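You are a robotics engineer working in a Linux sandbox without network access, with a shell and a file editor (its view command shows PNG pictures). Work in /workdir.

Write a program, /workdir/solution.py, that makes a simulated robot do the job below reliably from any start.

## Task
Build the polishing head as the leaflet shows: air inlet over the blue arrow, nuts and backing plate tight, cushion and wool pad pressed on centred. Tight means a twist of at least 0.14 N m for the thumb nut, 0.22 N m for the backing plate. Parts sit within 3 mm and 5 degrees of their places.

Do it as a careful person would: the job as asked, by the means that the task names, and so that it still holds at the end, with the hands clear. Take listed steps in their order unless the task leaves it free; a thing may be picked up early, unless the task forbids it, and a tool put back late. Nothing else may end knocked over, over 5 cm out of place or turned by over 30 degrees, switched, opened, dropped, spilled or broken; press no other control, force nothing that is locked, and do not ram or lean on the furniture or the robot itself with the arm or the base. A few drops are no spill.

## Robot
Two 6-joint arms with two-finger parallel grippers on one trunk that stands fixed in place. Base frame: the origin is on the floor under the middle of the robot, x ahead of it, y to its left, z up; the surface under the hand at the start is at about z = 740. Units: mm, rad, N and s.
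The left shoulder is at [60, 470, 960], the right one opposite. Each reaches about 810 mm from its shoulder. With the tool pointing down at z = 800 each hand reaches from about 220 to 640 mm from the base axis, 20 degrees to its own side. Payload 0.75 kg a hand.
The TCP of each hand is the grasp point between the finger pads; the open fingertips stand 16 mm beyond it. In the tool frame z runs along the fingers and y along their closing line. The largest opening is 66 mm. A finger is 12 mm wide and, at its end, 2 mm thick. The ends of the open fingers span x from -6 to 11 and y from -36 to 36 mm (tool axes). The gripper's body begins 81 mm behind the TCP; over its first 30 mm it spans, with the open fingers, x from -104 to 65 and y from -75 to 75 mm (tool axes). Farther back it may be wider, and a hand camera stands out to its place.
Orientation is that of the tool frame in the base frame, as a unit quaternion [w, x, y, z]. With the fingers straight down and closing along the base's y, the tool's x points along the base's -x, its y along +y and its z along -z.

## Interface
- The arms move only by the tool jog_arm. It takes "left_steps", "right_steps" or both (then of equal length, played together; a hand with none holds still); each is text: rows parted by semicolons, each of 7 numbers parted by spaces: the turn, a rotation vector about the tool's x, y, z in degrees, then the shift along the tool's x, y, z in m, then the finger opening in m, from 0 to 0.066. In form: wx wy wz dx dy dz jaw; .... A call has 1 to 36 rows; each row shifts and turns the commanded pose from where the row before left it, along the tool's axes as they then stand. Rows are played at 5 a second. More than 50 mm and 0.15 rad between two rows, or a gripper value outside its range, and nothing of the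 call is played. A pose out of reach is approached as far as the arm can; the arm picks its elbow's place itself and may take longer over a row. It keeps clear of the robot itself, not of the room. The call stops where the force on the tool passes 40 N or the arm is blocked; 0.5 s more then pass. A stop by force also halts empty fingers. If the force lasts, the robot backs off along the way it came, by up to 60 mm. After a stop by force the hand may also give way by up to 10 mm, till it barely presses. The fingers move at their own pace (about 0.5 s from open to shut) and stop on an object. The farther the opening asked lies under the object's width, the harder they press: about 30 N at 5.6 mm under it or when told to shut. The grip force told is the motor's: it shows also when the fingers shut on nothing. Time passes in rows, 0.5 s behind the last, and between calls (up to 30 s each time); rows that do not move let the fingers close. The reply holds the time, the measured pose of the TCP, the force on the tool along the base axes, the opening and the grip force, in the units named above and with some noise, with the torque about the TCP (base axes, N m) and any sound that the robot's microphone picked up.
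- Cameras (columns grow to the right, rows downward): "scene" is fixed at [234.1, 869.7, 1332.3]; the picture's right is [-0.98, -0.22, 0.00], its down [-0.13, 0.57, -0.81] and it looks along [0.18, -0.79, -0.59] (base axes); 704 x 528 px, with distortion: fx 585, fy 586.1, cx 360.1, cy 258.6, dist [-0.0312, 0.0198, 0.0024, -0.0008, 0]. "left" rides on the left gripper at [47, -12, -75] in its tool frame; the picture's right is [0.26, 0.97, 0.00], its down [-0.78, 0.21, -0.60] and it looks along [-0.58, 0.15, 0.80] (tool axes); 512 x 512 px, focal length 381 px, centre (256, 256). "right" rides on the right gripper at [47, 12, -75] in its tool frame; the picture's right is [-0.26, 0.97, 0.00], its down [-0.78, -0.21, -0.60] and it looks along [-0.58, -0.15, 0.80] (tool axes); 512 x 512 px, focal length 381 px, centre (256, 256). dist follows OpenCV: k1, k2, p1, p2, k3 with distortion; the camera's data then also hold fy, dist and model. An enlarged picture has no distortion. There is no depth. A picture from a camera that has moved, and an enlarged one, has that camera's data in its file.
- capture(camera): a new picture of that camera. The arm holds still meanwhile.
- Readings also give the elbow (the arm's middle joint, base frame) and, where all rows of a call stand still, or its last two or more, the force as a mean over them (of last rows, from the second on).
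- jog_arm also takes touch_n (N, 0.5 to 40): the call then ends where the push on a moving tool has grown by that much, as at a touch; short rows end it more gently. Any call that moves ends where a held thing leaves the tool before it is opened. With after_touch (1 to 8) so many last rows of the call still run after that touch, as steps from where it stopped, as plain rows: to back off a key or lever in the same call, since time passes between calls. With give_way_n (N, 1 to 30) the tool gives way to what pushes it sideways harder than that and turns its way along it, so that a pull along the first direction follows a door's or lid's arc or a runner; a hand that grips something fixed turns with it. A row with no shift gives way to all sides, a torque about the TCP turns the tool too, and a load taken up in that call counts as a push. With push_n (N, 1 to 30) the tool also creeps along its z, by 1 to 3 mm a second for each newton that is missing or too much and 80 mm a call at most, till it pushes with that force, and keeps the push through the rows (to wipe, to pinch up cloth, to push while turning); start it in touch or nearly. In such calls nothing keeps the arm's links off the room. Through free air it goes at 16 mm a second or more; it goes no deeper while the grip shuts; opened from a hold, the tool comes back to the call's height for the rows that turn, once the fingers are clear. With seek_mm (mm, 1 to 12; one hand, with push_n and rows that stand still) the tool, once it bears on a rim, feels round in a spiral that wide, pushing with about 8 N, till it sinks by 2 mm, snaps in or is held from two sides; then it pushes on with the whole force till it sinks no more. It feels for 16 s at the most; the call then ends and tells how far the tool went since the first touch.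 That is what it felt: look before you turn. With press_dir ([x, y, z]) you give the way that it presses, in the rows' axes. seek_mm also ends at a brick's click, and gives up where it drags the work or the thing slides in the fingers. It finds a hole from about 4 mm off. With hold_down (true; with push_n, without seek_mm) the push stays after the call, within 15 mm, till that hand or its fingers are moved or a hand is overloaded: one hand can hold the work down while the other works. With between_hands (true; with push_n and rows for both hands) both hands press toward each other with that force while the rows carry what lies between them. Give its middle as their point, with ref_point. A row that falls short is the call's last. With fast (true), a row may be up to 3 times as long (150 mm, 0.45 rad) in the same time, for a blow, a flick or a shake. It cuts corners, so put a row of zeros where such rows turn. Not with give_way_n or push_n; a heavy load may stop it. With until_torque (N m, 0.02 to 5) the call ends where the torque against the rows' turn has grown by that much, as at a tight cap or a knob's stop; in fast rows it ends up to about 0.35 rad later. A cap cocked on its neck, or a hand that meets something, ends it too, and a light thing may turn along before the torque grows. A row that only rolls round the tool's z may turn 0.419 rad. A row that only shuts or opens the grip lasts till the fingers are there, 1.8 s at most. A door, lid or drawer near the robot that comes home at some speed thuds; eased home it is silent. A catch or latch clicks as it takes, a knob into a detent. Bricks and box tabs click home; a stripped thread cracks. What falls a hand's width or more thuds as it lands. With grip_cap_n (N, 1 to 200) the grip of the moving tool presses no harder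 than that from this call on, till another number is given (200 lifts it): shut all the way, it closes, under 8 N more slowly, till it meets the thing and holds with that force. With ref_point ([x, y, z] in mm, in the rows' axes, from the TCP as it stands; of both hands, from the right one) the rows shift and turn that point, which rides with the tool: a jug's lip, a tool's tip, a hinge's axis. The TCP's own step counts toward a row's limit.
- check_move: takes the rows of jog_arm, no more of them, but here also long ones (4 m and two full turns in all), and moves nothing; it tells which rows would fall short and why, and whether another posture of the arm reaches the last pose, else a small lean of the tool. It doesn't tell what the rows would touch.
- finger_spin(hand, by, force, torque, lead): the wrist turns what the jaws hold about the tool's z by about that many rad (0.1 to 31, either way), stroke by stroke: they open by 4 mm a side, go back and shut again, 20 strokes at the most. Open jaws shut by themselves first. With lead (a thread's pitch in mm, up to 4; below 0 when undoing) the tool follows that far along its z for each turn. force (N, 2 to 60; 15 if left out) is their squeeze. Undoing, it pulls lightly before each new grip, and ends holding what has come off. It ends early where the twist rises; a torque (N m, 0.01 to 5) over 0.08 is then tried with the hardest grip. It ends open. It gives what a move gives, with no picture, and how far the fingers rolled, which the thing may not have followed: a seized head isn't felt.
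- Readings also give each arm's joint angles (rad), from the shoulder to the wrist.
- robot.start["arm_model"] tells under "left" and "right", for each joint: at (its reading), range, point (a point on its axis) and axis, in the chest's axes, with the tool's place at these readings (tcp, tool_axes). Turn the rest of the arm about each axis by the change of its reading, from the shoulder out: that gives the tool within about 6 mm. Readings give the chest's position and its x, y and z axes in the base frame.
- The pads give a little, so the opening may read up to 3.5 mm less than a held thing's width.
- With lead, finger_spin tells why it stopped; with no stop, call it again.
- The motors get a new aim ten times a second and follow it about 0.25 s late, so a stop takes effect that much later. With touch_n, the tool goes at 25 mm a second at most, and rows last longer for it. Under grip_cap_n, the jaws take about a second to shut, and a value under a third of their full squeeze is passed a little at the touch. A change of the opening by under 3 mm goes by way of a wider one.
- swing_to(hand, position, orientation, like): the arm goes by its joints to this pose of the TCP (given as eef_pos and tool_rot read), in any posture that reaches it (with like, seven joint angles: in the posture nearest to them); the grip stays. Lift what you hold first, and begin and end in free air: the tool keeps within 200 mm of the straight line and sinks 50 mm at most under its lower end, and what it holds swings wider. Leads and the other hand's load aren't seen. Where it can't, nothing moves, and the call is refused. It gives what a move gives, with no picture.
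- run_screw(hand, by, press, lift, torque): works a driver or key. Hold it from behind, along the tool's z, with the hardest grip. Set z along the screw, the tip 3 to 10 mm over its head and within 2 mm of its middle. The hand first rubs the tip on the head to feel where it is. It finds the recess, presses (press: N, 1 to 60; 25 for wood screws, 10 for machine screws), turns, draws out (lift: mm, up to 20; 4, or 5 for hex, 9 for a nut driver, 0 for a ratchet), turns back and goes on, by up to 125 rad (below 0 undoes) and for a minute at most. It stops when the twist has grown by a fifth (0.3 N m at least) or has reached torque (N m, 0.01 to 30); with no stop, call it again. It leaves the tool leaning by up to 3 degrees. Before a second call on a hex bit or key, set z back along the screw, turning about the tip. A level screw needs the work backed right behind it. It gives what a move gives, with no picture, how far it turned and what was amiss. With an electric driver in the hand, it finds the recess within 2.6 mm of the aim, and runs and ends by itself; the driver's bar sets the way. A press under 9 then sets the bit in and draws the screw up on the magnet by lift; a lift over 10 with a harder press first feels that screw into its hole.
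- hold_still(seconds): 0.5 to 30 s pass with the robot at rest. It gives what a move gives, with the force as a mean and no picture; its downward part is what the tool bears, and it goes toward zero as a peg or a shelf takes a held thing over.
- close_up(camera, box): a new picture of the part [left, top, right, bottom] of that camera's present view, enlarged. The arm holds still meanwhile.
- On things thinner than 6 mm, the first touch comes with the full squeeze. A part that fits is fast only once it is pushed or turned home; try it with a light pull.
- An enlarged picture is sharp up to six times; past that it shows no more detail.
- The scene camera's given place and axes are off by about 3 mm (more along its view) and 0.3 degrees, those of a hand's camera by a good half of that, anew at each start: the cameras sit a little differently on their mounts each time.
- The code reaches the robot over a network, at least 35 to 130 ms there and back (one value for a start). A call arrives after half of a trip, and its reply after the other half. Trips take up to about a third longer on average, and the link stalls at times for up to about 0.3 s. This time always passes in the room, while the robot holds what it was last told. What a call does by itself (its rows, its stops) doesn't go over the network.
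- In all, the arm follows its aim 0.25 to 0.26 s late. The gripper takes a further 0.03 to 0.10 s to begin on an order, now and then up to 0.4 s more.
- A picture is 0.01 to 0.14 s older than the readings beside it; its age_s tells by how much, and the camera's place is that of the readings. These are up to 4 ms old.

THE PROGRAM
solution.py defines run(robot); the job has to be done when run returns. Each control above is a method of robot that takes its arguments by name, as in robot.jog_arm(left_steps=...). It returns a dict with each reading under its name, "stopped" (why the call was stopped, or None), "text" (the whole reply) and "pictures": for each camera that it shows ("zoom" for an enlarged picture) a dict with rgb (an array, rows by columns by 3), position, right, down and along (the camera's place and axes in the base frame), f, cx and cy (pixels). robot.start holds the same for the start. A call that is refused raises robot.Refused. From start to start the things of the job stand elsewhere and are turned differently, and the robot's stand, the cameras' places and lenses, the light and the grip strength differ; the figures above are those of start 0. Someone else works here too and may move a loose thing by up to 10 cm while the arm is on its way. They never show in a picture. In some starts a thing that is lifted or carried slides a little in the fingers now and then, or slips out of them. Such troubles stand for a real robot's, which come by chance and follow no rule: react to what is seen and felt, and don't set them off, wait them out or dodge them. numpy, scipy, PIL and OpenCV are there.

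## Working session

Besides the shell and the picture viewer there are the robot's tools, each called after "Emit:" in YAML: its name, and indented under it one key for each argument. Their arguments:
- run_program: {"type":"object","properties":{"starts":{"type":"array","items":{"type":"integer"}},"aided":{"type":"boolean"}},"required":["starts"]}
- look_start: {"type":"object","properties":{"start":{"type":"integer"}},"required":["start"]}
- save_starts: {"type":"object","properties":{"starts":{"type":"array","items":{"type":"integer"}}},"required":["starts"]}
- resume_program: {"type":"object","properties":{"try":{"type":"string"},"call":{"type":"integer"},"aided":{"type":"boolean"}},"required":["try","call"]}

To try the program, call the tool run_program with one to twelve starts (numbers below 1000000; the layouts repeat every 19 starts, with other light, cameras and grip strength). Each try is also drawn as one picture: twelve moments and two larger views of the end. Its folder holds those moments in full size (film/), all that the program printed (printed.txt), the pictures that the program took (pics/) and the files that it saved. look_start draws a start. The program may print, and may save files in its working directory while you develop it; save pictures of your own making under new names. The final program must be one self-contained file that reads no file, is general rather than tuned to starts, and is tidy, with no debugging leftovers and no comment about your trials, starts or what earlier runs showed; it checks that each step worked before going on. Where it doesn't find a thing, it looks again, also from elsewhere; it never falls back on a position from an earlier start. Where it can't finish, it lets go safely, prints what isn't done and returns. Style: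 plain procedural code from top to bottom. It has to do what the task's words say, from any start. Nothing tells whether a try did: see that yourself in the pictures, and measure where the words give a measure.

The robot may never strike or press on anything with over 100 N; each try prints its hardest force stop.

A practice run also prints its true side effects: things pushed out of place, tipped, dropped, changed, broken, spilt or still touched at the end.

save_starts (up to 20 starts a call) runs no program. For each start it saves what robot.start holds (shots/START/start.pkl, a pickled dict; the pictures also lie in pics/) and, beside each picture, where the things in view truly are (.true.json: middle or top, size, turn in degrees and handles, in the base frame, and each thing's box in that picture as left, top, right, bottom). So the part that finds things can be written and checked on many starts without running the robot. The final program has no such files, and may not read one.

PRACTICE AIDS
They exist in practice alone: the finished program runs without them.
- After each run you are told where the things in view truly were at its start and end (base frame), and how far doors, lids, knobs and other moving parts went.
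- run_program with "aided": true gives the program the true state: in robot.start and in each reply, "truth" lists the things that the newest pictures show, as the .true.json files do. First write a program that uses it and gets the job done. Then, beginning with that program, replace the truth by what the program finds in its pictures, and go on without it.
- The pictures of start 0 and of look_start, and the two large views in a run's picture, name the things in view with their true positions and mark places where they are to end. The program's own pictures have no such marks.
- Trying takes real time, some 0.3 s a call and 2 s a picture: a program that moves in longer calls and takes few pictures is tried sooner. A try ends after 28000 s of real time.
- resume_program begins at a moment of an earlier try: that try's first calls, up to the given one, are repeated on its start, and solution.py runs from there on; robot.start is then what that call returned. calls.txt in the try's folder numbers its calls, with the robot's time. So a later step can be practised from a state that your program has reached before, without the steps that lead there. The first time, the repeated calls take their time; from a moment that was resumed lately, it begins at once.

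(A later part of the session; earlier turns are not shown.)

```bash
cd /workdir/dev; cat geo.py head0.py shapes.py fit.py
```

```text
import numpy as np
import cv2
from scipy.spatial.transform import Rotation

UP = np.array([0.0, 0.0, 1.0])
TABLE = 740.0

# ---------------------------------------------------------------- geometry

def pose(R=np.eye(3), p=(0, 0, 0)):
    T = np.eye(4)
    T[:3, :3], T[:3, 3] = R, p
    return T


def rot(v):
    return Rotation.from_rotvec(v).as_matrix()


def rotvec(R):
    return Rotation.from_matrix(R[:3, :3]).as_rotvec()


def rot_z(deg):
    return rot([0, 0, np.radians(deg)])


def shift(x, y, z):
    return pose(p=(x, y, z))


def raised(T, height):
    return shift(0, 0, height) @ T


def inv(T):
    return pose(T[:3, :3].T, -T[:3, :3].T @ T[:3, 3])


def apply(T, P):
    return np.asarray(P, float) @ T[:3, :3].T + T[:3, 3]


def twist(d):
    """Pose from a shift (mm) and a rotation vector (degrees)."""
    return pose(rot(np.radians(d[3:])), d[:3])


def untwist(T):
    return np.r_[T[:3, 3], np.degrees(rotvec(T))]


def norm(v):
    return float(np.linalg.norm(v))


def unit(v):
    return np.asarray(v, float) / np.linalg.norm(v, axis=-1, keepdims=True)


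def wrap(deg, period=360):
    return (deg + period / 2) % period - period / 2


def heading(v):
    return float(np.degrees(np.arctan2(v[1], v[0])))


def upright(T, height):
    """The pose T set level, at this height."""
    return pose(rot_z(heading(T[:3, 0])), [*T[:2, 3], height])


def tilt_of(T):
    return float(np.degrees(np.arccos(min(T[2, 2], 1))))
from scipy.optimize import least_squares
from scipy.spatial import ConvexHull
import pickle
np.set_printoptions(precision=2,suppress=True,linewidth=200)

# ---------------------------------------------------------------- shapes
# A shape holds sample points on its edges, round walls and rolled rims (whose
# outlines depend on the view) and convex solids that hide what lies behind them.

def new_shape():
    return {'points': [], 'tangents': [], 'walls': [], 'rolls': [], 'solids': []}


def add_line(shape, a, b, n):
    a, b = np.array(a, float), np.array(b, float)
    shape['points'].append(a + np.outer((np.arange(n) + 1.0) / (n + 1), b - a))
    shape['tangents'].append(np.tile(unit(b - a), (n, 1)))


def add_outline(shape, corners, z, n):
    for a, b in zip(corners, np.roll(corners, -1, axis=0)):
        add_line(shape, [*a, z], [*b, z], n)


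def add_circle(shape, r, z, n, T=np.eye(4), span=(0, 360)):
    a = np.radians(span[0] + (span[1] - span[0]) * (np.arange(n) + 0.5) / n)
    shape['points'].append(apply(T, np.c_[r * np.cos(a), r * np.sin(a), z + 0 * a]))
    shape['tangents'].append(np.c_[-np.sin(a), np.cos(a), 0 * a] @ T[:3, :3].T)


def add_solid(shape, corners):
    shape['solids'].append(np.unique(ConvexHull(corners).equations.round(6), axis=0))


def add_prism(shape, corners, z0, z1):
    add_solid(shape, [[*c, z] for c in corners for z in (z0, z1)])


def ring(r, n=24):
    a = np.arange(n) * 2 * np.pi / n
    return r * np.c_[np.cos(a), np.sin(a)]


def add_round(shape, r, z0, z1, n, T=np.eye(4)):
    """A cylinder; n points are sampled on each side of its outline."""
    add_solid(shape, apply(T, [[*c, z] for c in ring(r) for z in (z0, z1)]))
    shape['walls'].append((T, r, z0, z1, n))


def box(x0, x1, y0, y1):
    return np.array([[x0, y0], [x1, y0], [x1, y1], [x0, y1]], float)


def add_square(shape, half, straight, z, n):
    """The straight parts of a square with rounded corners."""
    for k in range(4):
        R = rot_z(90 * k)
        add_line(shape, R @ [half, -straight, z], R @ [half, straight, z], n)


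def rounded(corners, r):
    return np.concatenate([c + ring(r, 12) for c in corners])


def moved_shape(shape, T):
    return {'points': [apply(T, P) for P in shape['points']], 'tangents': [D @ T[:3, :3].T for D in shape['tangents']],
            'walls': [(T @ A, *sizes) for A, *sizes in shape['walls']], 'rolls': shape['rolls'],
            'solids': [planes @ inv(T) for planes in shape['solids']]}

# ---------------------------------------------------------------- edge fitting
# All poses here are in the camera's frame (x right, y down, z along the view).
# A group is a list of (shape, pose in the group).

def pixels(pic, P):
    z = np.maximum(P[..., 2:], 1.0)
    return P[..., :2] / z * pic['f'] + [pic['cx'] - 0.5, pic['cy'] - 0.5]


def hidden(P, solids, margin):
    """Which of the points P lie behind one of the (shape, pose) pairs."""
    out = np.zeros(len(P), bool)
    for shape, T in solids:
        back = inv(T)
        eye, rays = back[:3, 3], P @ back[:3, :3].T
        for planes in shape['solids']:
            start = planes[:, :3] @ eye + planes[:, 3] - margin
            rate = rays @ planes[:, :3].T
            t = -start / np.where(np.abs(rate) < 1e-9, 1e-9, rate)
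            enter = np.where(rate < 0, t, 0).max(axis=1)
            leave = np.where(rate >= 0, t, 1).min(axis=1)
            out |= np.maximum(enter, 0) < np.minimum(leave, 1)
    return out


def edge_samples(group, T):
    """Points and tangents of all edges and outlines, in the group's frame."""
    points, tangents = [], []
    for shape, A in group:
        for P, D in zip(shape['points'], shape['tangents']):
            points.append(apply(A, P))
            tangents.append(D @ A[:3, :3].T)
        for B, r, z0, z1, n in shape['walls']:
            eye = inv(T @ A @ B)[:3, 3]
            spread = np.arccos(min(r / max(norm(eye[:2]), 1e-6), 1))
            z = z0 + (z1 - z0) * (np.arange(n) + 1.0) / (n + 1)
            for a in np.arctan2(eye[1], eye[0]) + np.array([-spread, spread]):
                points.append(apply(A @ B, np.c_[r * np.cos(a) + 0 * z, r * np.sin(a) + 0 * z, z]))
                tangents.append(np.tile((A @ B)[:3, 2], (n, 1)))
        for r, z, thickness in shape['rolls']:
            out = np.c_[ring(1, 96), np.zeros(96)]
            rays = r * out + z * UP - inv(T @ A)[:3, 3]
            normals = unit((rays * out).sum(axis=1, keepdims=True) * UP - rays[:, 2:] * out)
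            points.append(apply(A, r * out + z * UP + thickness / 2 * normals))
            tangents.append(unit(np.cross(normals, rays)) @ A[:3, :3].T)
    return np.concatenate(points), np.concatenate(tangents)


def in_view(pic, group, T, P, blockers):
    Q = apply(T, P)
    u = pixels(pic, Q)
    h, w = pic['rgb'].shape[:2]
    ok = (Q[:, 2] > 10) & (u > 4).all(axis=1) & (u < [w - 5, h - 5]).all(axis=1)
    ok[ok] = ~hidden(Q[ok], [(s, T @ A) for s, A in group], -0.15)
    ok[ok] = ~hidden(Q[ok], blockers, 0.7)
    return ok


def image_normals(pic, T, P, D):
    u = pixels(pic, apply(T, P))
    t = unit(pixels(pic, apply(T, P + 0.1 * D)) - u + 1e-9)
    return u, np.c_[-t[:, 1], t[:, 0]]


def features(pic):
    """Brightness and two colour channels, scaled so that dark edges count too."""
    if 'features' not in pic:
        rgb = cv2.GaussianBlur(pic['rgb'].astype(np.float32), (0, 0), 0.7)
        r, g, b = cv2.split(np.sqrt(rgb + 6))
        pic['features'] = cv2.merge([(r + g + b) / 3, 1.2 * (r - g), 1.2 * (g - b)])
    return pic['features']


def is_wool(group):
    return bool(group[0][0]['rolls'])


def smooth_wool(pic, T):
    """Make the picture's features show only the outline of the wool that is expected at T."""
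    rgb = cv2.GaussianBlur(pic['rgb'].astype(np.float32), (0, 0), 1.5) + 3
    tint = np.log(rgb[..., [0, 2]] / rgb[..., 1:2])
    u = pixels(pic, apply(T, [[*c, 16] for r in (4, 8, 12, 16) for c in ring(r)]))
    own = np.median(cv2.remap(tint, u[None].astype(np.float32), None, cv2.INTER_NEAREST,
                              borderMode=cv2.BORDER_REPLICATE)[0], axis=0)
    wool = (np.linalg.norm((tint - own) / [0.075, 0.11], axis=2) < 1).astype(np.float32)
    blur = max(1.0, 0.9 * pic['f'] / T[2, 3])
    wool = (cv2.GaussianBlur(wool, (0, 0), blur) > 0.5).astype(np.float32)
    pic['features'] = cv2.merge([6 * cv2.GaussianBlur(wool, (0, 0), 2)] * 3)


def edge_response(pic, u, n, reach):
    """Edge strength along each normal, in steps of half a pixel."""
    s = np.arange(-2 * reach - 2, 2 * reach + 3) * 0.5
    strip = 0
    for side in (-1.5, 0, 1.5):
        at = (u + side * np.c_[n[:, 1], -n[:, 0]])[:, None] + s[None, :, None] * n[:, None]
        strip = strip + cv2.remap(features(pic), at.astype(np.float32), None, cv2.INTER_LINEAR,
                                  borderMode=cv2.BORDER_REPLICATE) / 3
    return s[1:-1], np.linalg.norm(strip[:, 2:] - strip[:, :-2], axis=2)


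def match_edges(pic, u, n, reach):
    """Offset to the likeliest edge along each normal, and a weight from 0 to 1."""
    s, g = edge_response(pic, u, n, int(np.ceil(reach)))
    mid = g[:, 1:-1]
    peak = (mid >= g[:, :-2]) & (mid > g[:, 2:])
    worth = peak * mid / (mid + 0.5) * np.exp(-(s[1:-1] / reach) ** 2 * 1.5)
    k, i = worth.argmax(axis=1), np.arange(len(u))
    a, b, c = g[i, k], g[i, k + 1], g[i, k + 2]
    offset = s[k + 1] + 0.25 * np.clip((a - c) / np.minimum(a - 2 * b + c, -1e-6), -1, 1)
    return offset, peak[i, k] * np.clip((b - 0.07) / 0.25, 0, 1)


def search_shift(pic, u, n, reach):
    """The shift of all samples in the picture that meets the most edges."""
    cell = max(1.0, reach / 18)
    if pic.get('cell') != cell:
        soft = cv2.GaussianBlur(features(pic), (0, 0), 0.7 * cell)
        gx, gy = cv2.Sobel(soft, -1, 1, 0) / 8 * cell, cv2.Sobel(soft, -1, 0, 1) / 8 * cell
        along = np.array([np.linalg.norm(gx * np.cos(a) + gy * np.sin(a), axis=2)
                          for a in np.arange(12, dtype=np.float32) * np.float32(np.pi / 12)])
        along = np.maximum(along - 0.7 * np.roll(along, 6, axis=0), 0)
        pic['cell'], pic['oriented'] = cell, along / (along + 0.3)
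    steps = np.arange(-reach, reach + 0.01, cell)
    shifts = np.stack(np.meshgrid(steps, steps), -1).reshape(-1, 2)
    h, w = pic['rgb'].shape[:2]
    at = np.rint(u[None] + shifts[:, None]).astype(int)
    bins = np.rint(np.arctan2(n[:, 1], n[:, 0]) / (np.pi / 12)).astype(int) % 12
    score = pic['oriented'][bins, at[..., 1].clip(0, h - 1), at[..., 0].clip(0, w - 1)].mean(axis=1)
    score *= 1 - 0.08 * (shifts ** 2).sum(axis=1) / reach ** 2
    return shifts[score.argmax()], score.max()


def coarse_pose(pic, group, T, blockers, reach, trials):
    """Best of the trial twists of T, each slid across the view by up to reach mm."""
    found = []
    for d in trials:
        A = T @ twist(np.array(d, float))
        P, D = edge_samples(group, A)
        ok = np.flatnonzero(in_view(pic, group, A, P, blockers))
        if len(ok) >= 12:
            ok = ok[::len(ok) // 300 + 1]
            scale = apply(A, P[ok])[:, 2].mean() / pic['f']
            reach_px = max(3, int(reach * pic['f'] / max(norm(T[:3, 3]), 60)))
            move, score = search_shift(pic, *image_normals(pic, A, P[ok], D[ok]), reach_px)
            found.append((score, shift(*(move * scale), 0) @ A))
    return [A for _, A in sorted(found, key=lambda f: -f[0])]


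def refine_pose(pic, group, T, prior, sigma, blockers):
    """Pull the group's edges onto those in the picture, held back by the prior."""
    zoom = max(1.0, pic['f'] / max(norm(T[:3, 3]), 60) / (1.5 if is_wool(group) else 4))
    result = {'pose': T, 'score': 0.0, 'count': 0, 'info': np.diag(1 / sigma ** 2)}
    for reach in np.array([6, 6, 4, 4, 3, 3, 2, 2, 2]) * zoom:
        P, D = edge_samples(group, T)
        ok = in_view(pic, group, T, P, blockers)
        if ok.sum() < 12:
            break
        P, D = P[ok], D[ok]
        u, n = image_normals(pic, T, P, D)
        offset, weight = match_edges(pic, u, n, reach)
        J = np.stack([((pixels(pic, apply(T @ twist(d), P)) - u) * n).sum(axis=1) / 0.01
                      for d in np.eye(6) * 0.01], axis=1)
        away, step = untwist(inv(prior) @ T), np.zeros(6)
        for _ in range(4):
            w = weight / (1 + ((offset - J @ step) / (reach / 4)) ** 2) / (reach * 0.7) ** 2
            info = J.T @ (w[:, None] * J) + np.diag(1 / sigma ** 2)
            step = np.linalg.solve(info, J.T @ (w * offset) - away / sigma ** 2)
        T = T @ twist(step)
        close = np.exp(-((offset - J @ step) / zoom) ** 2)
        result = {'pose': T, 'score': float((weight * close).mean()), 'count': len(P), 'info': info}
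    return result


def fit_pose(pic, group, prior, sigma, blockers=(), reach=6, trials=((0,) * 6,), keep=2):
    """Pose of the group in the picture, with the share of its edges that were met."""
    sigma = np.array(sigma, float)
    if is_wool(group):
        smooth_wool(pic, prior @ group[0][1])
    starts = coarse_pose(pic, group, prior, blockers, reach, trials)[:keep] if reach else []
    fits = [refine_pose(pic, group, T, prior, sigma, blockers) for T in starts + [prior]]
    return max(fits, key=lambda f: f['score'] * min(1, f['count'] / 40))
```

```bash
cd /workdir/dev; cat models.py arm.py
```

```text
# ---------------------------------------------------------------- the things
# Each has its origin under its axis, with z up. The flange's x points away from
# the arrow, the motor's along the inlet and the clamp's to a hole.

STUDS = ring(40, 3)
FLANGE_TOP, STUD_TOP = 17.3, 87.0


def flange_shape():
    s = new_shape()
    add_prism(s, rounded(box(-47, 47, -47, 47), 5), 4, 16.7)
    add_square(s, 51.5, 46, FLANGE_TOP, 16)
    add_square(s, 52.1, 46, 16.7, 16)
    add_square(s, 20.6, 17, FLANGE_TOP, 8)
    add_outline(s, [[-48.6, 0], [-33.1, -7.8], [-33.1, 7.8]], FLANGE_TOP, 8)
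    add_prism(s, box(-64.6, 64.6, -64.6, 64.6), 0, 4)
    add_square(s, 64.6, 64.6, 4, 14)
    add_square(s, 64.6, 64.6, 0, 14)
    for k in range(4):
        R = rot_z(90 * k)
        for y0, y1 in ((19, 44.1), (-44.1, -19)):
            block = box(53.2, 64, y0, y1) @ R[:2, :2].T
            add_prism(s, block, 4, 13.4)
            add_outline(s, block, 13.4, 4)
            add_outline(s, block, 4, 3)
            add_circle(s, 2.9, 13.5, 8, pose(p=R @ [58.3, (y0 + y1) / 2, 0]))
    for stud in STUDS:
        add_round(s, 2.9, FLANGE_TOP, STUD_TOP - 1, 12, shift(*stud, 0))
        add_circle(s, 2.9, STUD_TOP - 1, 8, shift(*stud, 0))
    return s


def motor_shape():
    s = new_shape()
    add_prism(s, rounded(box(-15.9, 15.9, -15.9, 15.9), 3), 0, 6.1)
    add_square(s, 18.9, 15, 0.3, 8)
    add_square(s, 18.6, 15, 6.1, 12)
    add_round(s, 22.45, 6.1, 57.7, 20)
    add_circle(s, 22.45, 57.7, 48)
    add_round(s, 11.5, 57.7, 76.5, 8)
    add_circle(s, 11.5, 57.7, 24)
    add_circle(s, 11.5, 76.5, 32)
    add_round(s, 3.95, 77.5, 96.2, 8)
    add_circle(s, 3, 97, 12)
    inlet = pose(rot([0, np.pi / 2, 0]), [0, 0, 29.9])
    add_round(s, 7.1, 21, 28, 3, inlet)
    add_circle(s, 7.1, 28, 16, inlet)
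    add_round(s, 5.95, 28, 39.85, 8, inlet)
    add_circle(s, 5.95, 39.85, 20, inlet)
    return s


def clamp_shape():
    s = new_shape()
    add_prism(s, rounded(STUDS, 10.15), 0, 6)
    for k in range(3):
        R = rot_z(120 * k)
        corner = pose(R) @ shift(40, 0, 0)
        for z, r in ((0, 10.55), (6, 9.95)):
            add_line(s, R @ [-20 - r, -34.6, z], R @ [-20 - r, 34.6, z], 22)
            add_circle(s, r - 0.15, z, 8, corner, (-60, 60))
        add_circle(s, 3.65, 6, 12, corner)
    add_round(s, 16.75, 6, 18.9, 4)
    add_circle(s, 16.75, 6, 32)
    add_circle(s, 16.45, 18.9, 40)
    add_circle(s, 11.85, 18.9, 32)
    return s


def turned_shape(walls, circles):
    """A round thing, from walls (r, from z, to z, samples) and circles (r, z, samples)."""
    s = new_shape()
    for wall in walls:
        add_round(s, *wall)
    for circle in circles:
        add_circle(s, *circle)
    return s


def section_shape(section):
    """A round thing, from the corners (r, z) of its section."""
    s = turned_shape([], [(r, z, int(12 + 2 * r)) for r, z in section])
    for (r0, z0), (r1, z1) in zip(section, section[1:]):
        if r0 == r1:
            add_round(s, r0, z0, z1, int((z1 - z0) / 2) + 2)
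        elif z0 != z1:
            add_solid(s, [[*c, z] for r, z in ((r0, z0), (r1, z1)) for c in ring(r)])
    return s


def pad_shape():
    s = new_shape()
    s['rolls'].append((21.1, 9, 15))
    add_solid(s, [[*c, z] for r, z in ((22, 2), (26.5, 4.5), (26.5, 13.5), (22, 16)) for c in ring(r)])
    return s


def finger_edges(jaw):
    """The edges of the fingers that the hand's camera sees well."""
    s = new_shape()
    for side in (1, -1):
        y = jaw / 2 - 0.15
        far, near = [-1.45, side * y, 16], [8.9, side * y, 16]
        far_root, near_root = [-18.35, side * (y + 4.56), -32], [22.35, side * (y + 4.56), -32]
        add_line(s, far, near, 12)
        add_line(s, far, far_root, 24)
        add_line(s, near, near_root, 24)
        add_line(s, near, [8.9, side * (y + 1.5), 16], 4)
        add_solid(s, [[x, y + side * out, z] for out, corners in ((0, (far, near, far_root, near_root)),
                      (1.5, (far, near)), (23, (far_root, near_root))) for x, y, z in corners])
    return s


def hand_corners(jaw):
    """The corners of the convex pieces of a hand: two fingers, rail, two cameras and wrist."""
    sections = ((16, -1.5, 9, -0.2, 1.5), (-34, -20, 26.5, 4.3, 24.5), (-52, -28, 32, 6, 28), (-72, -22, 22, 6, 28))
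    fingers = [[[x, side * (jaw / 2 + y), z] for z, *sides in sections for x, y in box(*sides)] for side in (1, -1)]
    blocks = ((-97, -72, -30, 18, -77, 77), (-96, -70, 20, 68, -25, 25),
              (-148, -100, -106, -38, -45, 45), (-235, -97, -40, 35, -35, 35))
    return fingers + [[[x, y, z] for z in (z0, z1) for x, y in box(*sides)] for z0, z1, *sides in blocks]


def bulk(pieces):
    s = new_shape()
    for corners in pieces:
        add_solid(s, corners)
    return s


SHAPES = {
    'flange': flange_shape(),
    'motor': motor_shape(),
    'clamp': clamp_shape(),
    'nut': turned_shape([(9.9, 4, 13.3, 10)], [(9.2, 14, 40), (9.9, 4, 40), (3.3, 14, 20)]),
    'guard': turned_shape([(29, 5, 17, 5)], [(29, 17, 64), (26.4, 17, 64), (29, 5, 64)]),
    'plate': turned_shape([(25.7, 18.8, 29.3, 6), (10.5, 0, 18.8, 6)], [(24.6, 30, 72), (25.7, 18.8, 72), (10.5, 0, 24)]),
    'cushion': turned_shape([(26, 1.1, 11.45, 6)], [(25.45, 12, 72), (26, 1.1, 72)]),
    'pad': pad_shape(),
}

# ---------------------------------------------------------------- arm model
# Poses are true ones in the base frame unless they are called "read".
# The error terms are: 6 joint offsets (degrees), a twist of the tool,
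# 3 sags under the arm's weight, and a shift of the shoulder.

ERROR_MEAN = np.r_[np.zeros(12), 0.7, 0.55, 0.15, np.zeros(3)]
ERROR_SIGMA = np.r_[[2.5] * 6, [1.0] * 3, [0.3] * 3, 0.3, 0.3, 0.1, 1.5, 1.5, 1.5]
JOINTS = [0, 1, 3, 4, 5, 6]
HANDS = ('left', 'right')
TIP = np.array([3.7, 0, 16])  # between the ends of the fingers, in the tool frame
WRIST = np.array([0, 0, -200])
world = {}
arms = {}


def forward(hand, q):
    """Tool pose by the arm model, with each joint's point and axis."""
    arm, T, joints = arms[hand], shift(*world['chest']), []
    for point, axis, angle in zip(arm['points'], arm['axes'], q - arm['at']):
        joints.append((apply(T, point), T[:3, :3] @ axis))
        R = cv2.Rodrigues(axis * angle)[0]
        T = T @ pose(R, point - R @ point)
    return T @ arm['tool'], np.array(joints)


def jacobian(T, joints):
    return np.c_[np.cross(joints[:, 1], T[:3, 3] - joints[:, 0]), joints[:, 1]].T


def inverse(hand, goal, q):
    for _ in range(30):
        T, joints = forward(hand, q)
        miss = np.r_[goal[:3, 3] - T[:3, 3], 200 * rotvec(goal[:3, :3] @ T[:3, :3].T)]
        if norm(miss) < 0.01:
            break
        J = jacobian(T, joints) * np.c_[[1, 1, 1, 200, 200, 200]]
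        step = np.linalg.solve(J.T @ J + 4 * np.eye(6), J.T @ miss)
        q = q + step * min(1, 0.3 / np.abs(step).max())
        q[2] = max(q[2], arms[hand]['straight'] + 0.05)
    return q


def joint_errors(T, joints, error):
    levers = (np.cross(apply(T, [-12, 0, -110]) - joints[:, 0], -UP) * joints[:, 1]).sum(axis=1)
    return np.radians(error[:6] + np.r_[0, error[12:15] / [500, 300, 30], 0, 0] * levers)


def true_from_read(hand, read, q, error):
    T, joints = forward(hand, q)
    bent = forward(hand, q + joint_errors(T, joints, error))[0]
    return shift(*error[15:]) @ bent @ inv(T) @ read @ twist(error[6:12])


def joints_for(hand, goal, q):
    """The joint readings at which the tool truly is at goal."""
    error = arms[hand]['error']
    q = inverse(hand, shift(*-error[15:]) @ goal @ inv(twist(error[6:12])), q)
    return q - joint_errors(*forward(hand, q), error)


def reading(name, hand):
    return world['reply'][hand + '_' + name]


def read_pose(hand):
    w, x, y, z = reading('tool_rot', hand)
    return pose(Rotation.from_quat([x, y, z, w]).as_matrix(), reading('eef_pos', hand))


def read_joints(hand):
    return inverse(hand, read_pose(hand), np.array(reading('joint angles', hand))[JOINTS])


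def tool_pose(hand):
    return true_from_read(hand, read_pose(hand), read_joints(hand), arms[hand]['error'])


def camera_pose(hand):
    return tool_pose(hand) @ arms[hand]['eye']


def picture_pose(pic):
    U, _, V = np.linalg.svd(np.c_[pic['right'], pic['down'], pic['along']])
    return pose(U @ V, pic['position'])


def set_up(robot):
    world.update(robot=robot, reply=robot.start, lenses=robot.start['pictures'], heard='',
                 chest=np.array(robot.start['chest position']))
    for hand, side in zip(HANDS, (1, -1)):
        model = robot.start['arm_model'][hand]
        points, at = np.array(model['point'])[JOINTS], np.array(model['at'])[JOINTS]
        U, _, V = np.linalg.svd(np.array(model['tool_axes']).T)
        bend = np.arccos(unit(points[2] - points[1]) @ unit(points[4] - points[2]))
        arm = arms[hand] = {
            'points': points, 'axes': unit(np.array(model['axis'])[JOINTS]), 'at': at,
            'tool': pose(U @ V, model['tcp']), 'straight': at[2] - bend, 'side': side,
            'shoulder': points[1] + world['chest'], 'error': ERROR_MEAN.copy(), 'views': [],
            'jaw': 66.0, 'friction': np.zeros(6), 'bias': np.zeros(6)}
        arm['eye'] = inv(read_pose(hand)) @ picture_pose(robot.start['pictures'][hand])
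        start_afresh(hand)


def start_afresh(hand):
    """Take the arm's present pose as its aim."""
    q = read_joints(hand)
    arms[hand].update(aim=q, want=q, commanded=forward(hand, q)[0], goal=tool_pose(hand),
                      trim=np.zeros(6), way=np.zeros(6), drag=np.zeros(6))


def tool_at(p, azimuth, tilt):
    """Tool pose with its tip at p and level fingers that lean by tilt towards the azimuth."""
    return pose(rot_z(azimuth) @ rot([0, np.pi - np.radians(tilt), 0]), p) @ shift(*-TIP)


def outward(hand, p):
    return heading(np.asarray(p)[:2] - arms[hand]['shoulder'][:2])


def stretch(hand, T):
    return norm(apply(T, WRIST) - arms[hand]['shoulder'])


def within_reach(hand, T, most=590):
    """The pose T, drawn in towards the shoulder if the arm would be too straight."""
    out = apply(T, WRIST) - arms[hand]['shoulder']
    excess = norm(out[:2]) - np.sqrt(most ** 2 - out[2] ** 2)
    return shift(*-max(excess, 0) * unit(out[:2]), 0) @ T


# ---------------------------------------------------------------- moving
# The joints trail their aim by their friction, so the aim leads the wanted angle
# by that much; what error is left is trimmed out from the readings.

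class Trouble(Exception):
    """A step did not work."""


def call(name, **arguments):
    try:
        reply = getattr(world['robot'], name)(**arguments)
    except world['robot'].Refused as refusal:
        for hand in HANDS:
            start_afresh(hand)
        raise Trouble('%s was refused: %s' % (name, refusal))
    if 'left_eef_pos' in reply:
        world['reply'] = reply
    world['heard'] += ''.join(line for line in reply['text'].split('\n') if 'heard' in line)
    return reply


def send(hand, aims, jaw=None, **options):
    """Send the motors' aim through these joint angles; a new opening of the fingers comes first."""
    arm, rows = arms[hand], []
    if jaw is not None and jaw != arm['jaw']:
        arm['jaw'], aims = jaw, [arm['aim']] + aims
    for q in aims:
        whole = untwist(inv(forward(hand, arm['aim'])[0]) @ forward(hand, q)[0])
        parts = int(max(norm(whole[:3]) / 42, norm(whole[3:]) / 7.5)) + 1
        for q in np.linspace(arm['aim'], q, parts + 1)[1:]:
            step = inv(arm['commanded']) @ forward(hand, q)[0]
            turn, stride = rotvec(step).round(4), step[:3, 3].round(1)  # rows are played to this fineness
            rows.append(' '.join('%.6f' % v for v in (*np.degrees(turn), *stride / 1000, arm['jaw'] / 1000)))
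            arm.update(aim=q, commanded=arm['commanded'] @ pose(rot(turn), stride))
    for first in range(0, len(rows), 36):
        stopped = call('jog_arm', **{hand + '_steps': ';'.join(rows[first:first + 36])}, **options)['stopped']
        if stopped:
            start_afresh(hand)
            raise Trouble('the %s arm was stopped: %s' % (hand, stopped))


def shoulder_load(hand, q):
    """How the shoulder's friction and its sag grow as the arm reaches out."""
    lever = norm(forward(hand, q)[0][:2, 3] - arms[hand]['shoulder'][:2]) / 550
    return np.array([1, min(1.15, 0.25 + 0.8 * lever), 1, 1, 1, 1]), np.array([0, -0.018 * lever, 0, 0, 0, 0])


def aim_for(hand, q):
    arm = arms[hand]
    scale, sag = shoulder_load(hand, q)
    return q + sag + arm['bias'] + arm['trim'] + (0.72 * arm['way'] + 0.28 * arm['drag']) * arm['friction'] * scale


def note_turning(arm, dq):
    """Most of a joint's friction changes sides at once, the rest as it goes on."""
    arm['way'] = np.where(np.abs(dq) > 0.0006, np.sign(dq), arm['way'])
    arm['drag'] = np.sign(dq) + (arm['drag'] - np.sign(dq)) * np.exp(-np.abs(dq) / 0.01)


def follow(hand, poses, jaw=None, **options):
    arm, aims = arms[hand], []
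    for T in poses:
        q = joints_for(hand, within_reach(hand, T, 597), arm['want'])
        note_turning(arm, q - arm['want'])
        arm.update(want=q, goal=T)
        aims.append(aim_for(hand, q))
    send(hand, aims, jaw, **options)


def between(A, B, step):
    turn = rotvec(B[:3, :3] @ A[:3, :3].T)
    n = int(max(norm(B[:3, 3] - A[:3, 3]) / step, norm(turn) / min(0.11, step / 150))) + 1
    return [pose(rot(turn * k / n) @ A[:3, :3], A[:3, 3] + (B[:3, 3] - A[:3, 3]) * k / n)
            for k in range(1, n + 1)]


def move(hand, goal, jaw=None, step=20, **options):
    """A straight move that slows down at its end."""
    poses = [arms[hand]['goal']] + between(arms[hand]['goal'], goal, step)
    return follow(hand, poses[1:-1] + between(poses[-2], goal, step / 3), jaw, **options)


def lean_of(hand, T):
    """The tip's place, the tool's azimuth from the outward direction, and its lean."""
    tip, azimuth = apply(T, TIP), heading(T[:3, 1]) - 90
    return tip, wrap(azimuth - outward(hand, tip)), np.degrees(np.arctan2(-T[2, 0], -T[2, 2]))


def way_across(hand, start, goal, pace):
    """Tool poses from start to goal, with the tip on a straight line and the wrist turning the way that it can."""
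    (a, turn_a, tilt_a), (b, turn_b, tilt_b) = lean_of(hand, start), lean_of(hand, goal)
    n = int(max(norm((b - a)[:2]) / 35, abs(turn_b - turn_a) / 6, abs(tilt_b - tilt_a) / 4) / pace) + 2
    return [tool_at(tip, outward(hand, tip) + turn, tilt) for tip, turn, tilt
            in zip(np.linspace(a, b, n), np.linspace(turn_a, turn_b, n), np.linspace(tilt_a, tilt_b, n))]


def go_by(hand, way, goal, jaw=None, pace=1.0):
    """Go through the poses of the way and then to the goal, slowing down at the end."""
    poses = [arms[hand]['goal']]
    for T in way:
        poses += between(poses[-1], within_reach(hand, T), (22 if len(poses) == 1 else 50) * pace)
    poses += between(poses[-1], goal, 18 * pace)
    arms[hand]['trim'] = np.zeros(6)
    follow(hand, poses[1:-1] + between(poses[-2], goal, 6), jaw)


def check_heading(hand):
    """After hard twists the robot's commanded pose can be turned from the one kept here; take that up."""
    arm = arms[hand]
    turn = rotvec(read_pose(hand)[:3, :3] @ forward(hand, arm['want'] + arm['trim'])[0][:3, :3].T)[2]
    if abs(turn) > 0.02:
        log('HEADING', np.degrees(turn))
        arm['commanded'][:3, :3] = rot(np.clip(turn, -0.1, 0.1) * UP) @ arm['commanded'][:3, :3]
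        send(hand, [arm['aim']])


def travel(hand, goal, height, jaw=None):
    """Go up, across with the tip at least this high, and down to the goal."""
    check_heading(hand)
    ends = [raised(T, max(0, height - apply(T, TIP)[2])) for T in (arms[hand]['goal'], goal)]
    go_by(hand, way_across(hand, *ends, 1.0), goal, jaw)


def miss(hand, point=TIP):
    """Shift of a point of the tool (mm) and turn (degrees) still wanted, in base axes."""
    T, goal = tool_pose(hand), arms[hand]['goal']
    return np.r_[apply(goal, point) - apply(T, point), np.degrees(rotvec(goal[:3, :3] @ T[:3, :3].T))]


def trim(hand, point, error):
    """Change the aim to take out this error, sparing the joints that stick most."""
    arm = arms[hand]
    T, joints = forward(hand, read_joints(hand))
    scale = np.array([0.15, 0.15, 0.7, 0.35, 0.35, 0.35])
    J = jacobian(T @ shift(*point), joints) * np.c_[[1, 1, 1, 57.3, 57.3, 57.3]] / scale[:, None]
    freedom = np.array([4, 5, 8, 10, 10, 20]) * 1e-3
    for _ in range(2):
        dq = np.linalg.solve(J.T @ J + np.diag(freedom ** -2.0), J.T @ (error / scale))
        stuck = (dq * arm['way'] < 0) & (np.abs(dq) < 0.3 * arm['friction'])
        freedom[stuck] = 1e-6
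    note_turning(arm, dq)
    arm['trim'] = np.clip(arm['trim'] + 0.8 * dq, -0.06, 0.06)


def settle(hand, point=TIP, side=0.4, height=1.0, turn=0.8, tries=8):
    """Work the tool onto its goal in free air."""
    for _ in range(tries):
        error = miss(hand, point)
        if norm(error[:2]) < side and abs(error[2]) < height and norm(error[3:]) < turn:
            return True
        trim(hand, point, error)
        send(hand, [aim_for(hand, arms[hand]['want'])] * 2)
    return False


def measure_friction(hand):
    """Swing each joint to and fro a little and see how far it trails."""
    arm, lags = arms[hand], []
    for way in (-1, 1, -1, 1, -1):
        send(hand, [arm['want'] + way * 0.05 * k for k in (-0.4, 0.1, 0.5, 0.75, 0.9, 1)])
        lags.append(arm['aim'] - read_joints(hand))
    ahead, back = np.mean(lags[1::2], axis=0), np.mean(lags[2::2], axis=0)
    scale, sag = shoulder_load(hand, arm['want'])
    friction = np.maximum(ahead - back, 0) / 2 / scale
    arm.update(friction=np.minimum(friction, [0.006, 0.03, 0.015, 0.003, 0.003, 0.004]),
               bias=(ahead + back) / 2 - sag, trim=np.zeros(6), way=np.ones(6), drag=np.ones(6))
    log('friction', 1000 * friction, 1000 * arm['bias'])
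    follow(hand, [arm['goal']] * 2)


def set_jaw(hand, jaw, **options):
    send(hand, [arms[hand]['aim']], jaw, **options)
    return reading('grip_width', hand)
```

```bash
cd /workdir/dev; cat plan.py see.py
```

```text
# ---------------------------------------------------------------- planning the grasps
# width: across the grip; wall: the heights between which the fingers can hold it;
# turn: the period of its symmetry; entry: how far over its seat it meets the work;
# solids: upright cylinders (x, y, r, top) that bound it.

KINDS = {
    'motor': dict(width=23.0, wall=(57.7, 76), height=97, turn=360, entry=8,
                  solids=[(0, 0, 23, 58), (0, 0, 12, 78), (0, 0, 4, 96.5), (32, 0, 9, 37)]),
    'clamp': dict(width=33.5, wall=(6, 19), height=19, turn=120, entry=20,
                  solids=[(0, 0, 31, 6), (0, 0, 17, 19)] + [(*hole * 0.8, 19, 6) for hole in STUDS]),
    'nut': dict(width=19.8, wall=(0, 13), height=14, turn=0, entry=6.3, solids=[(0, 0, 10, 14)]),
    'guard': dict(width=58.0, wall=(0, 17), height=17, turn=0, entry=19.5, solids=[(0, 0, 29, 17)]),
    'plate': dict(width=51.4, wall=(13, 29), height=30, turn=0, entry=11, solids=[(0, 0, 26, 30)]),
    'cushion': dict(width=52.0, wall=(0, 11), height=12, turn=0, entry=2, solids=[(0, 0, 26, 12)]),
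    'pad': dict(width=57.5, wall=(0, 13), height=18, turn=0, entry=2, solids=[(0, 0, 29, 18)]),
}
# The parts in the leaflet's order, with where each is set down in the mounting flange's frame.
SEATS = ([('motor', pose(rot_z(180), [0, 0, 11])), ('clamp', shift(0, 0, 68.7))]
         + [('nut', shift(*stud, 80.7)) for stud in STUDS]
         + [('guard', shift(0, 0, 88.7)), ('plate', shift(0, 0, 96.6)),
            ('cushion', shift(0, 0, 121.7)), ('pad', shift(0, 0, 133.7))])
FLANGE_SOLIDS = ([(0, 0, 65, 18)] + [(x, y, 26, 18) for x, y in box(-47, 47, -47, 47)]
                 + [(x, y, 3, STUD_TOP) for x, y in STUDS])
TILTS = np.array([0, 4, 8, 12, 16, 20, 24, 28, 32, 36, 39, 42, 45, 48, 52, 55])
AZIMUTHS = np.arange(0, 360, 10)
LIFTING_REACH = 580  # how far out a shoulder can raise the motor
# How a part may lie after a fall: its axis's angles from upright, the height on the axis
# at which it is then gripped, and the corners (r, z) of its section.
FALLS = {
    'motor': dict(tilts=(90,), middle=52, section=[(22.45, 6.1), (22.45, 57.7), (11.5, 57.7), (11.5, 76.5),
                                                   (3.95, 76.5), (3.95, 96.5)]),
    'nut': dict(tilts=(90, 180), middle=9, section=[(3.3, 0), (6, 0), (6, 4), (9.9, 4), (9.9, 13.3), (9.2, 14), (3.3, 14)]),
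    'guard': dict(tilts=(90, 180), middle=11, section=[(4.4, 0), (24, 0), (29, 5), (29, 17), (26.4, 17)]),
    'plate': dict(tilts=(51, 90, 180), middle=24, section=[(4, 0), (10.5, 0), (10.5, 13), (25.7, 18.8), (25.7, 29.3), (24.6, 30)]),
    'cushion': dict(tilts=(90, 180), middle=6, section=[(26, 0.5), (26, 11.5)]),
    'pad': dict(tilts=(180,), middle=9, section=[(22, 0), (28.7, 9), (22, 18)]),
}
CLINGING = ('cushion', 'pad')  # these look the same both ways up


def rest_height(name, tilt):
    """How high the grip's middle is when the part rests with its axis at this angle."""
    r, z = np.transpose(FALLS[name]['section'] + [(0, 0)])
    return (r * abs(np.sin(np.radians(tilt))) - (z - FALLS[name]['middle']) * np.cos(np.radians(tilt))).max()


def add_fallen_kind(name, tilt):
    """A fallen part counts as a kind of its own, with its top towards -x. A swing of the hand between two
    leans stands it up, or lays a nut from its head on its side, or takes a disc far enough to fall upright."""
    middle, section, low = FALLS[name]['middle'], FALLS[name]['section'], rest_height(name, tilt)
    height, radius = low + rest_height(name, 180 - tilt), max(np.hypot(r, z - middle) for r, z in section)
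    leans = (28, -23) if tilt < 90 else (48, -42) if tilt == 90 or name == 'nut' else (52, -60)
    KINDS[name, tilt] = dict(width=2 * rest_height(name, 90), wall=(max(low - 11, 0), low + 6), height=height,
                             turn=360 * (tilt < 180), solids=[(0, 0, radius, height)], leans=leans)
    lie = shift(0, 0, low) @ pose(rot([0, -np.radians(tilt), 0])) @ shift(0, 0, -middle)
    SHAPES[name, tilt] = SHAPES[name] if name == 'pad' else moved_shape(section_shape(section), lie)


def opening(kind):
    return min(66, KINDS[kind]['width'] + 16)


def radius_of(part):
    return max(norm(solid[:2]) + solid[2] for solid in KINDS[part['kind']]['solids'])


def grasp_pose(kind, p, azimuth, tilt, gap=2.2):
    """Tool pose that grips a thing standing at p deeply, with this gap under the fingertips."""
    low, high = KINDS[kind]['wall']
    height = low + gap + 5.2 * np.sin(np.radians(abs(tilt)))
    past = 0.6 * (high - height) * np.tan(np.radians(tilt))
    return tool_at(p + rot_z(azimuth) @ [past, 0, height], azimuth, tilt)


def over_tips(kind):
    """How far a gripped thing stands up between the fingers."""
    return KINDS[kind]['height'] - KINDS[kind]['wall'][0] - 2


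def cylinders(things):
    """Upright cylinders (x, y, r, top) round these (pose, solids) pairs."""
    return np.array([[*apply(T, [x, y, 0])[:2], r, T[2, 3] + top] for T, solids in things for x, y, r, top in solids])


def obstacles(without=None):
    others = [part for part in world['parts'] if part is not without and part['pose'] is not None]
    return cylinders([(world['flange'], FLANGE_SOLIDS)] + [(part['pose'], KINDS[part['kind']]['solids']) for part in others])


def in_the_way(part):
    return np.r_[obstacles(part), world['furniture']]


def distance_to(points, solids):
    """Least distance of each set of points from the cylinders."""
    aside = np.hypot(points[..., :1] - solids[:, 0], points[..., 1:2] - solids[:, 1]) - solids[:, 2]
    return np.maximum(aside, points[..., 2:] - solids[:, 3]).min(axis=(-1, -2), initial=99)


def clearance(poses, jaw, solids):
    """How far the hand stays from the cylinders at each of these tool poses."""
    pieces = hand_corners(jaw)
    R, p = poses[..., :3, :3], poses[..., None, :3, 3]
    points = [np.linspace(*np.reshape(corners, (-1, 4, 3))[:2], 5).reshape(-1, 3) for corners in pieces[:2]]
    points += [np.linspace(c[4:], np.roll(c[4:], 1, axis=0), 2, endpoint=False).reshape(-1, 3) for c in pieces]
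    room = distance_to(np.concatenate(points) @ R.swapaxes(-1, -2) + p, solids)
    rims = [[x + dx, y + dy, top] for x, y, r, top in solids if r < 24 and top > p[..., 2].min() - 15
            for dx, dy in ring(r, 6 if r < 5 else 14)]
    if rims:
        rims = (np.array(rims) - p) @ R
        for planes in bulk(pieces)['solids']:
            room = np.minimum(room, (rims @ planes[:, :3].T + planes[:, 3]).max(axis=-1).min(axis=-1))
    return room


def posture_costs(hand, poses, care):
    """What speaks against these tool poses: an arm too straight or too low, a wrist too straight,
    or a hand too near the robot's stand."""
    wrist, rail = poses @ np.r_[WRIST, 1], poses @ [0, 0, -100, 1]
    out = wrist[..., :3] - arms[hand]['shoulder']
    reach = np.linalg.norm(out, axis=-1)
    slope, fold = np.arcsin(out[..., 2] / reach), np.arccos(np.minimum(reach / 606, 1))
    ahead = (unit(out[..., :2]) * poses[..., :2, 2]).sum(axis=-1)
    bend = ahead * np.sin(slope - fold) - poses[..., 2, 2] * np.cos(slope - fold)
    upper_arm = slope + fold + np.radians(arms[hand]['error'][1])
    near = np.maximum((260 - rail[..., 0]) * (rail[..., 2] < TABLE + 160), (240 - wrist[..., 0]) * (wrist[..., 2] < TABLE + 190))
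    return (care * (np.maximum(reach - 555, 0) / 15) ** 2 + (np.maximum(0.55 - bend, 0) / 0.12) ** 2
            + (np.maximum(0.23 - upper_arm, 0) / 0.03) ** 2 + (np.maximum(near, 0) / 10) ** 2
            + 500.0 * ((reach > 593) | (reach < 200) | (upper_arm < 0.15) | (bend < 0.3)))


def grasp_costs(kind, p, solids, jaw, care, margin, gap=2.2, azimuths=AZIMUTHS, tilts=TILTS):
    """What speaks against each grasp (hand, tilt, azimuth) of a thing standing at p."""
    poses = np.array([[grasp_pose(kind, np.zeros(3), 0, tilt, gap)] for tilt in tilts])
    poses = shift(*p) @ np.array([pose(rot_z(azimuth)) for azimuth in azimuths]) @ poses
    room = clearance(poses, jaw, solids[np.linalg.norm(solids[:, :2] - p[:2], axis=1) - solids[:, 2] < 220])
    cost = 3 * np.maximum(1 - room / margin, 0) ** 2 + 10 * np.clip(1.5 - room, 0, 9)
    cost = cost + care * (np.c_[list(tilts)] / 24) ** 2
    turns = [np.abs(wrap(azimuths - outward(hand, p))) for hand in HANDS]
    return np.array([cost + posture_costs(hand, poses, care) + (turn / 110) ** 2 + 500.0 * (turn > 150)
                     for hand, turn in zip(HANDS, turns)])


def plan_strokes(part):
    """Hand, tilt and the two azimuths between which the fingers can swing round a screwed part."""
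    kind, azimuths = part['kind'], np.arange(0, 360, 4)
    costs = grasp_costs(kind, part['pose'][:3, 3], in_the_way(part), KINDS[kind]['width'] + 7, 0.6, 4, 4.5, azimuths)
    worst = np.maximum.accumulate([np.roll(costs, -k, axis=-1) for k in range(51)])[3:]
    total = worst + 400 / azimuths[3:51, None, None, None]
    total[:, HANDS.index(world['working'])] -= 1
    span, hand, tilt, first = np.unravel_index(total.argmin(), total.shape)
    return HANDS[hand], TILTS[tilt], azimuths[first], azimuths[first] + azimuths[3 + span]


def free_spots(part, solids):
    """Places on the table, in front of the robot, where the part may be set down."""
    spots = [np.array([x, y, world['flange'][2, 3]]) for x in (320, 380, 440) for y in range(-240, 241, 60)]
    return [spot for spot in spots if distance_to(spot[None], solids * [1, 1, 1, 9]) > radius_of(part) + 20]


def gets_shut_in(part, earlier):
    """Whether the earlier parts, once they are mounted, will make this one hard to pick up."""
    kind, solids = part['kind'], in_the_way(part)
    head = cylinders([(world['flange'] @ other['seat'], KINDS[other['kind']]['solids']) for other in earlier])
    now, later = [grasp_costs(kind, part['pose'][:3, 3], around, opening(kind), 0.3, 10).min()
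                  for around in (solids, np.r_[solids, head])]
    log('shut in?', kind, now, later)
    return later > now + 2.5


def plan_leg(part, aside=False):
    """The next carry: hand, tilt, azimuth at the pick, turn on the way, and spot (None for the seat)."""
    kind, solids, seat = part['kind'], in_the_way(part), world['flange'] @ part['seat']
    places = [part['pose'][:3, 3]] + free_spots(part, solids)
    costs = np.array([grasp_costs(kind, p, solids, opening(kind), 0.3, 10) for p in places]
                     + [grasp_costs(kind, seat[:3, 3], solids, KINDS[kind]['width'] + 7, 1.0, 6)])
    n = len(AZIMUTHS)
    legs = np.array([(costs[:-1, None] + np.roll(costs, -turn, axis=-1)).min(axis=(2, 3, 4))
                     for turn in range(n)]).transpose(1, 2, 0) + 3
    legs[:, 0] = np.inf
    if aside:
        legs[0, -1] = np.inf
    wanted = heading(seat[:3, 0]) - heading(part['pose'][:3, 0])
    left = np.full((len(costs), n), np.inf)  # cost still to come, by place and turn made so far
    left[-1] = np.where(np.abs(wrap(AZIMUTHS - wanted, KINDS[kind]['turn'] or 10)) <= 5, 0, np.inf)
    for _ in range(2):
        left[:-1] = np.array([(legs + np.roll(left, -made, axis=1)).min(axis=(1, 2)) for made in range(n)]).T
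    to, turn = np.unravel_index((legs[0] + left).argmin(), left.shape)
    both = costs[0] + np.roll(costs[to], -turn, axis=-1)
    hand, tilt, azimuth = np.unravel_index(both.argmin(), both.shape)
    return dict(hand=HANDS[hand], tilt=TILTS[tilt], azimuth=AZIMUTHS[azimuth], turn=AZIMUTHS[turn],
                spot=places[to] if to < len(places) else None, cost=(legs[0] + left).min())


def plan_righting(part):
    """Hand and heading for swinging a fallen part upright where it lies, or else the carry to a better spot."""
    kind, solids, place, plans = part['kind'], in_the_way(part), part['pose'][:3, 3], []
    azimuths, any_way = heading(part['pose'][:3, 0]) + AZIMUTHS, KINDS[kind]['turn'] == 0
    here = grasp_costs(kind, place, solids, opening(kind), 0.3, 10, azimuths=azimuths)
    here = here + np.where((AZIMUTHS % 180 == 0) | any_way, 0, np.inf)
    for spot in [place] + free_spots(part, solids):
        there, swing = [grasp_costs(kind, spot, solids, opening(kind), 0.3, 10, azimuths=azimuths, tilts=tilts)
                        for tilts in (TILTS, KINDS[kind]['leans'])]
        swing = swing.sum(axis=1) + [[20 * (norm((spot - arms[hand]['shoulder'])[:2]) > LIFTING_REACH)] for hand in HANDS]
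        for turn, yaw in enumerate(azimuths):
            if spot is not place:
                both = here + np.roll(there, -turn, axis=-1)
                hand, tilt, azimuth = np.unravel_index(both.argmin(), both.shape)
                plans.append(dict(hand=HANDS[hand], tilt=TILTS[tilt], azimuth=azimuths[azimuth], spot=spot, yaw=yaw,
                                  cost=both.min() + swing[:, turn].min() + 3))
            elif place[2] < TABLE + 15 and (turn == 0 or any_way):
                plans.append(dict(hand=HANDS[swing[:, turn].argmin()], spot=None, yaw=yaw, cost=swing[:, turn].min()))
    return min(plans, key=lambda plan: plan['cost'])


def plan_carry(part, way):
    """The tool poses of the way, each raised so that the hand and the held part clear what stands there."""
    solids, levels = obstacles(part), TABLE + np.arange(45, 260, 5)
    places = np.array([(T @ part['held'])[:3, 3] for T in way])
    poses = np.array([[raised(T, level - place[2]) for level in levels] for T, place in zip(way, places)])
    under = distance_to((poses @ part['held'])[..., None, :3, 3], solids + [0, 0, radius_of(part) + 10, 0])
    need = levels[((under > 18) & (clearance(poses, KINDS[part['kind']]['width'], solids) > 15)).argmax(axis=1)]
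    need[[0, -1]] = np.maximum(need[[0, -1]], places[[0, -1], 2])
    apart = np.abs(np.arange(len(way)) - np.arange(len(way))[:, None])
    heights = (need - 12 * np.maximum(apart - 1, 0)).max(axis=1)
    return [raised(T, height - place[2]) for T, height, place in zip(way, heights, places)]


def plan_drawing_in(hand, part):
    """Shifts that take the held motor to where it can be lifted; none if it is there, or if no way is free."""
    p, solids, shoulder = part['pose'][:3, 3], in_the_way(part), arms[hand]['shoulder']
    if norm((p - shoulder)[:2]) < LIFTING_REACH + 5:
        return []
    outline = apply(part['pose'], [[x + dx, y + dy, 0] for x, y, r, _ in KINDS[part['kind']]['solids'] for dx, dy in ring(r + 2, 8)])
    best, best_worth = [], 0
    for aside in range(-20, 21, 2):
        end = (shoulder + rot_z(outward(hand, p) + aside) @ [LIFTING_REACH, 0, 0] - p) * [1, 1, 0]
        k = np.linspace(0, 1, int(norm(end) / 5) + 3)[1:, None]
        for bow in (0, 0.4, -0.4, 0.8, -0.8):
            way = k * end + bow * k * (1 - k) * np.cross(UP, end)
            poses = np.array([shift(*step) @ part['pose'] @ inv(part['held']) for step in way[1::2]])
            room = np.minimum(distance_to(outline + way[1::2, None], solids), clearance(poses, KINDS[part['kind']]['width'], solids))
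            worth = min(room.min(), 15) + np.minimum(room, 25).mean() - 0.03 * norm(end) * (1 + bow ** 2)
            if room.min() > 3 and worth > best_worth:
                best, best_worth = way, worth
    return best

# ---------------------------------------------------------------- looking with a hand

def picture(camera):
    call('hold_still', seconds=0.5)
    return call('capture', camera=camera)['pictures'][camera]


def enlarged(camera, P):
    """A close-up round the points P, which are given in the camera's frame."""
    lens = world['lenses'][camera]
    u = pixels(lens, P)
    full = np.array(lens['rgb'].shape[1::-1])
    low, high = np.clip(u.min(axis=0), 0, full), np.clip(u.max(axis=0), 0, full)
    size = np.clip(((high - low) / full).max(), 0.17, 1) * full
    corner = np.clip((low + high - size) / 2, 0, full - size)
    return call('close_up', camera=camera, box=[int(v) for v in (*corner, *(corner + size))])['pictures']['zoom']


def alone(kind):
    return [(SHAPES[kind], np.eye(4))]


def shapes_of(parts, frame):
    return [(SHAPES[part['kind']], inv(frame) @ part['pose']) for part in parts]


def look(hand, group, T, sigma, reach, others=(), trials=((0,) * 6,)):
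    """Fit a group that is expected at T in a close-up; others are things that may hide it."""
    call('hold_still', seconds=0.5)
    camera = camera_pose(hand)
    prior = inv(camera) @ T
    P = edge_samples(group, prior)[0]
    P = apply(prior, P[::5])
    pic = enlarged(hand, np.concatenate([P + [dx, dy, 0] for dx, dy in ring(reach + 3, 4)]))
    blockers = [(bulk(hand_corners(reading('grip_width', hand))[:2]), inv(arms[hand]['eye']))]
    blockers += [(shape, inv(camera) @ A) for shape, A in others]
    fit = fit_pose(pic, group, prior, sigma, blockers, reach, trials)
    note_fit(pic, group, fit, prior, blockers)
    return {'pose': camera @ fit['pose'], 'score': fit['score'] * min(1, fit['count'] / 40),
            'pic': pic, 'camera': camera}


def view_pose(hand, p, azimuth, tilt, distance):
    """Tool pose from which the hand's camera sees p a little above the fingertips."""
    T = tool_at(np.zeros(3), azimuth, tilt)
    camera = T @ arms[hand]['eye']
    return shift(*(p - apply(camera, unit([0, -0.15, 1]) * distance))) @ T


# ---------------------------------------------------------------- calibration

def find_eye(hand):
    """Where the hand's camera truly sits, from the open fingers in its picture."""
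    arm = arms[hand]
    fit = fit_pose(picture(hand), [(finger_edges(reading('grip_width', hand)), np.eye(4))],
                   inv(arm['eye']), [3, 3, 3, 0.2, 0.2, 0.2], trials=[(0, 0, z, 0, 0, 0) for z in range(-10, 11, 2)], keep=4)
    log('eye', fit['score'], inv(fit['pose'])[:3, 3] - arm['eye'][:3, 3])
    if fit['score'] > 0.58:
        arm['eye'] = inv(fit['pose'])
    return fit['score'] > 0.58


def fit_errors():
    """Fit the arms' error terms and the mounting flange's place to all views of it."""
    def misses(x):
        W, out = pose(rot_z(x[3]), x[:3]), [[(x[2] - TABLE) / 3]]
        for hand, error in zip(HANDS, x[4:].reshape(2, -1)):
            out.append((error - ERROR_MEAN) / ERROR_SIGMA)
            for read, q, seen in arms[hand]['views']:
                out.append(untwist(inv(true_from_read(hand, read, q, error)) @ W @ seen) / ([0.7] * 3 + [0.15] * 3))
        return np.concatenate(out)

    W = world['flange']
    x = np.r_[W[:3, 3], heading(W[:3, 0]), arms['left']['error'], arms['right']['error']]
    x = least_squares(misses, x, x_scale='jac', max_nfev=6).x
    log('calib', x[:4], np.sqrt(np.mean(misses(x) ** 2)))
    world['flange'] = pose(rot_z(x[3]), x[:3])
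    for hand, error in zip(HANDS, x[4:].reshape(2, -1)):
        arms[hand]['error'] = error
        arms[hand]['goal'] = tool_pose(hand)


def wake(hand):
    """Learn the arm's friction and its camera's place, high over the table."""
    use(hand)
    p = [430, arms[hand]['side'] * 180, TABLE + 250]
    travel(hand, tool_at(p, outward(hand, p), 0), p[2], 66)
    measure_friction(hand)
    for turn in (0, 40, -40):
        travel(hand, tool_at(p, outward(hand, p) + turn, 0), p[2])
        if find_eye(hand):
            return
    raise Trouble('the %s camera does not show its fingers' % hand)


def calibrate(hand):
    """Look at the mounting flange from several sides to learn how the readings are off."""
    arm, group = arms[hand], alone('flange')
    use(hand)
    for turn, tilt, distance in ((0, 10, 330), (-50, 0, 300), (-60, 25, 260), (0, 25, 260),
                                 (60, 25, 260), (50, 0, 300), (0, -10, 250), (0, 0, 230)):
        W = world['flange']
        T = view_pose(hand, apply(W, [0, 0, 30]), outward(hand, W[:3, 3]) + turn, tilt, distance)
        travel(hand, within_reach(hand, raised(T, max(0, TABLE + 160 - T[2, 3])), 580), TABLE + 140)
        reach, trials = 15, [(0,) * 6]
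        if not arm['views']:
            reach, trials = 70, [(0, 0, z, 0, 0, yaw) for yaw in (-9, -6, -3, 0, 3, 6, 9) for z in (-10, 10)]
        seen = look(hand, group, W, [50, 50, 50, 8, 8, 8], reach, trials=trials)
        if seen['score'] < 0.55 or reach > 15:
            seen = look(hand, group, seen['pose'], [50, 50, 50, 8, 8, 8], 5)
        if seen['score'] > 0.5:
            arm['views'].append((read_pose(hand), read_joints(hand), inv(seen['pose']) @ tool_pose(hand)))
            fit_errors()
    if len(arm['views']) < 4:
        raise Trouble('the %s hand could not see the mounting flange well' % hand)
```

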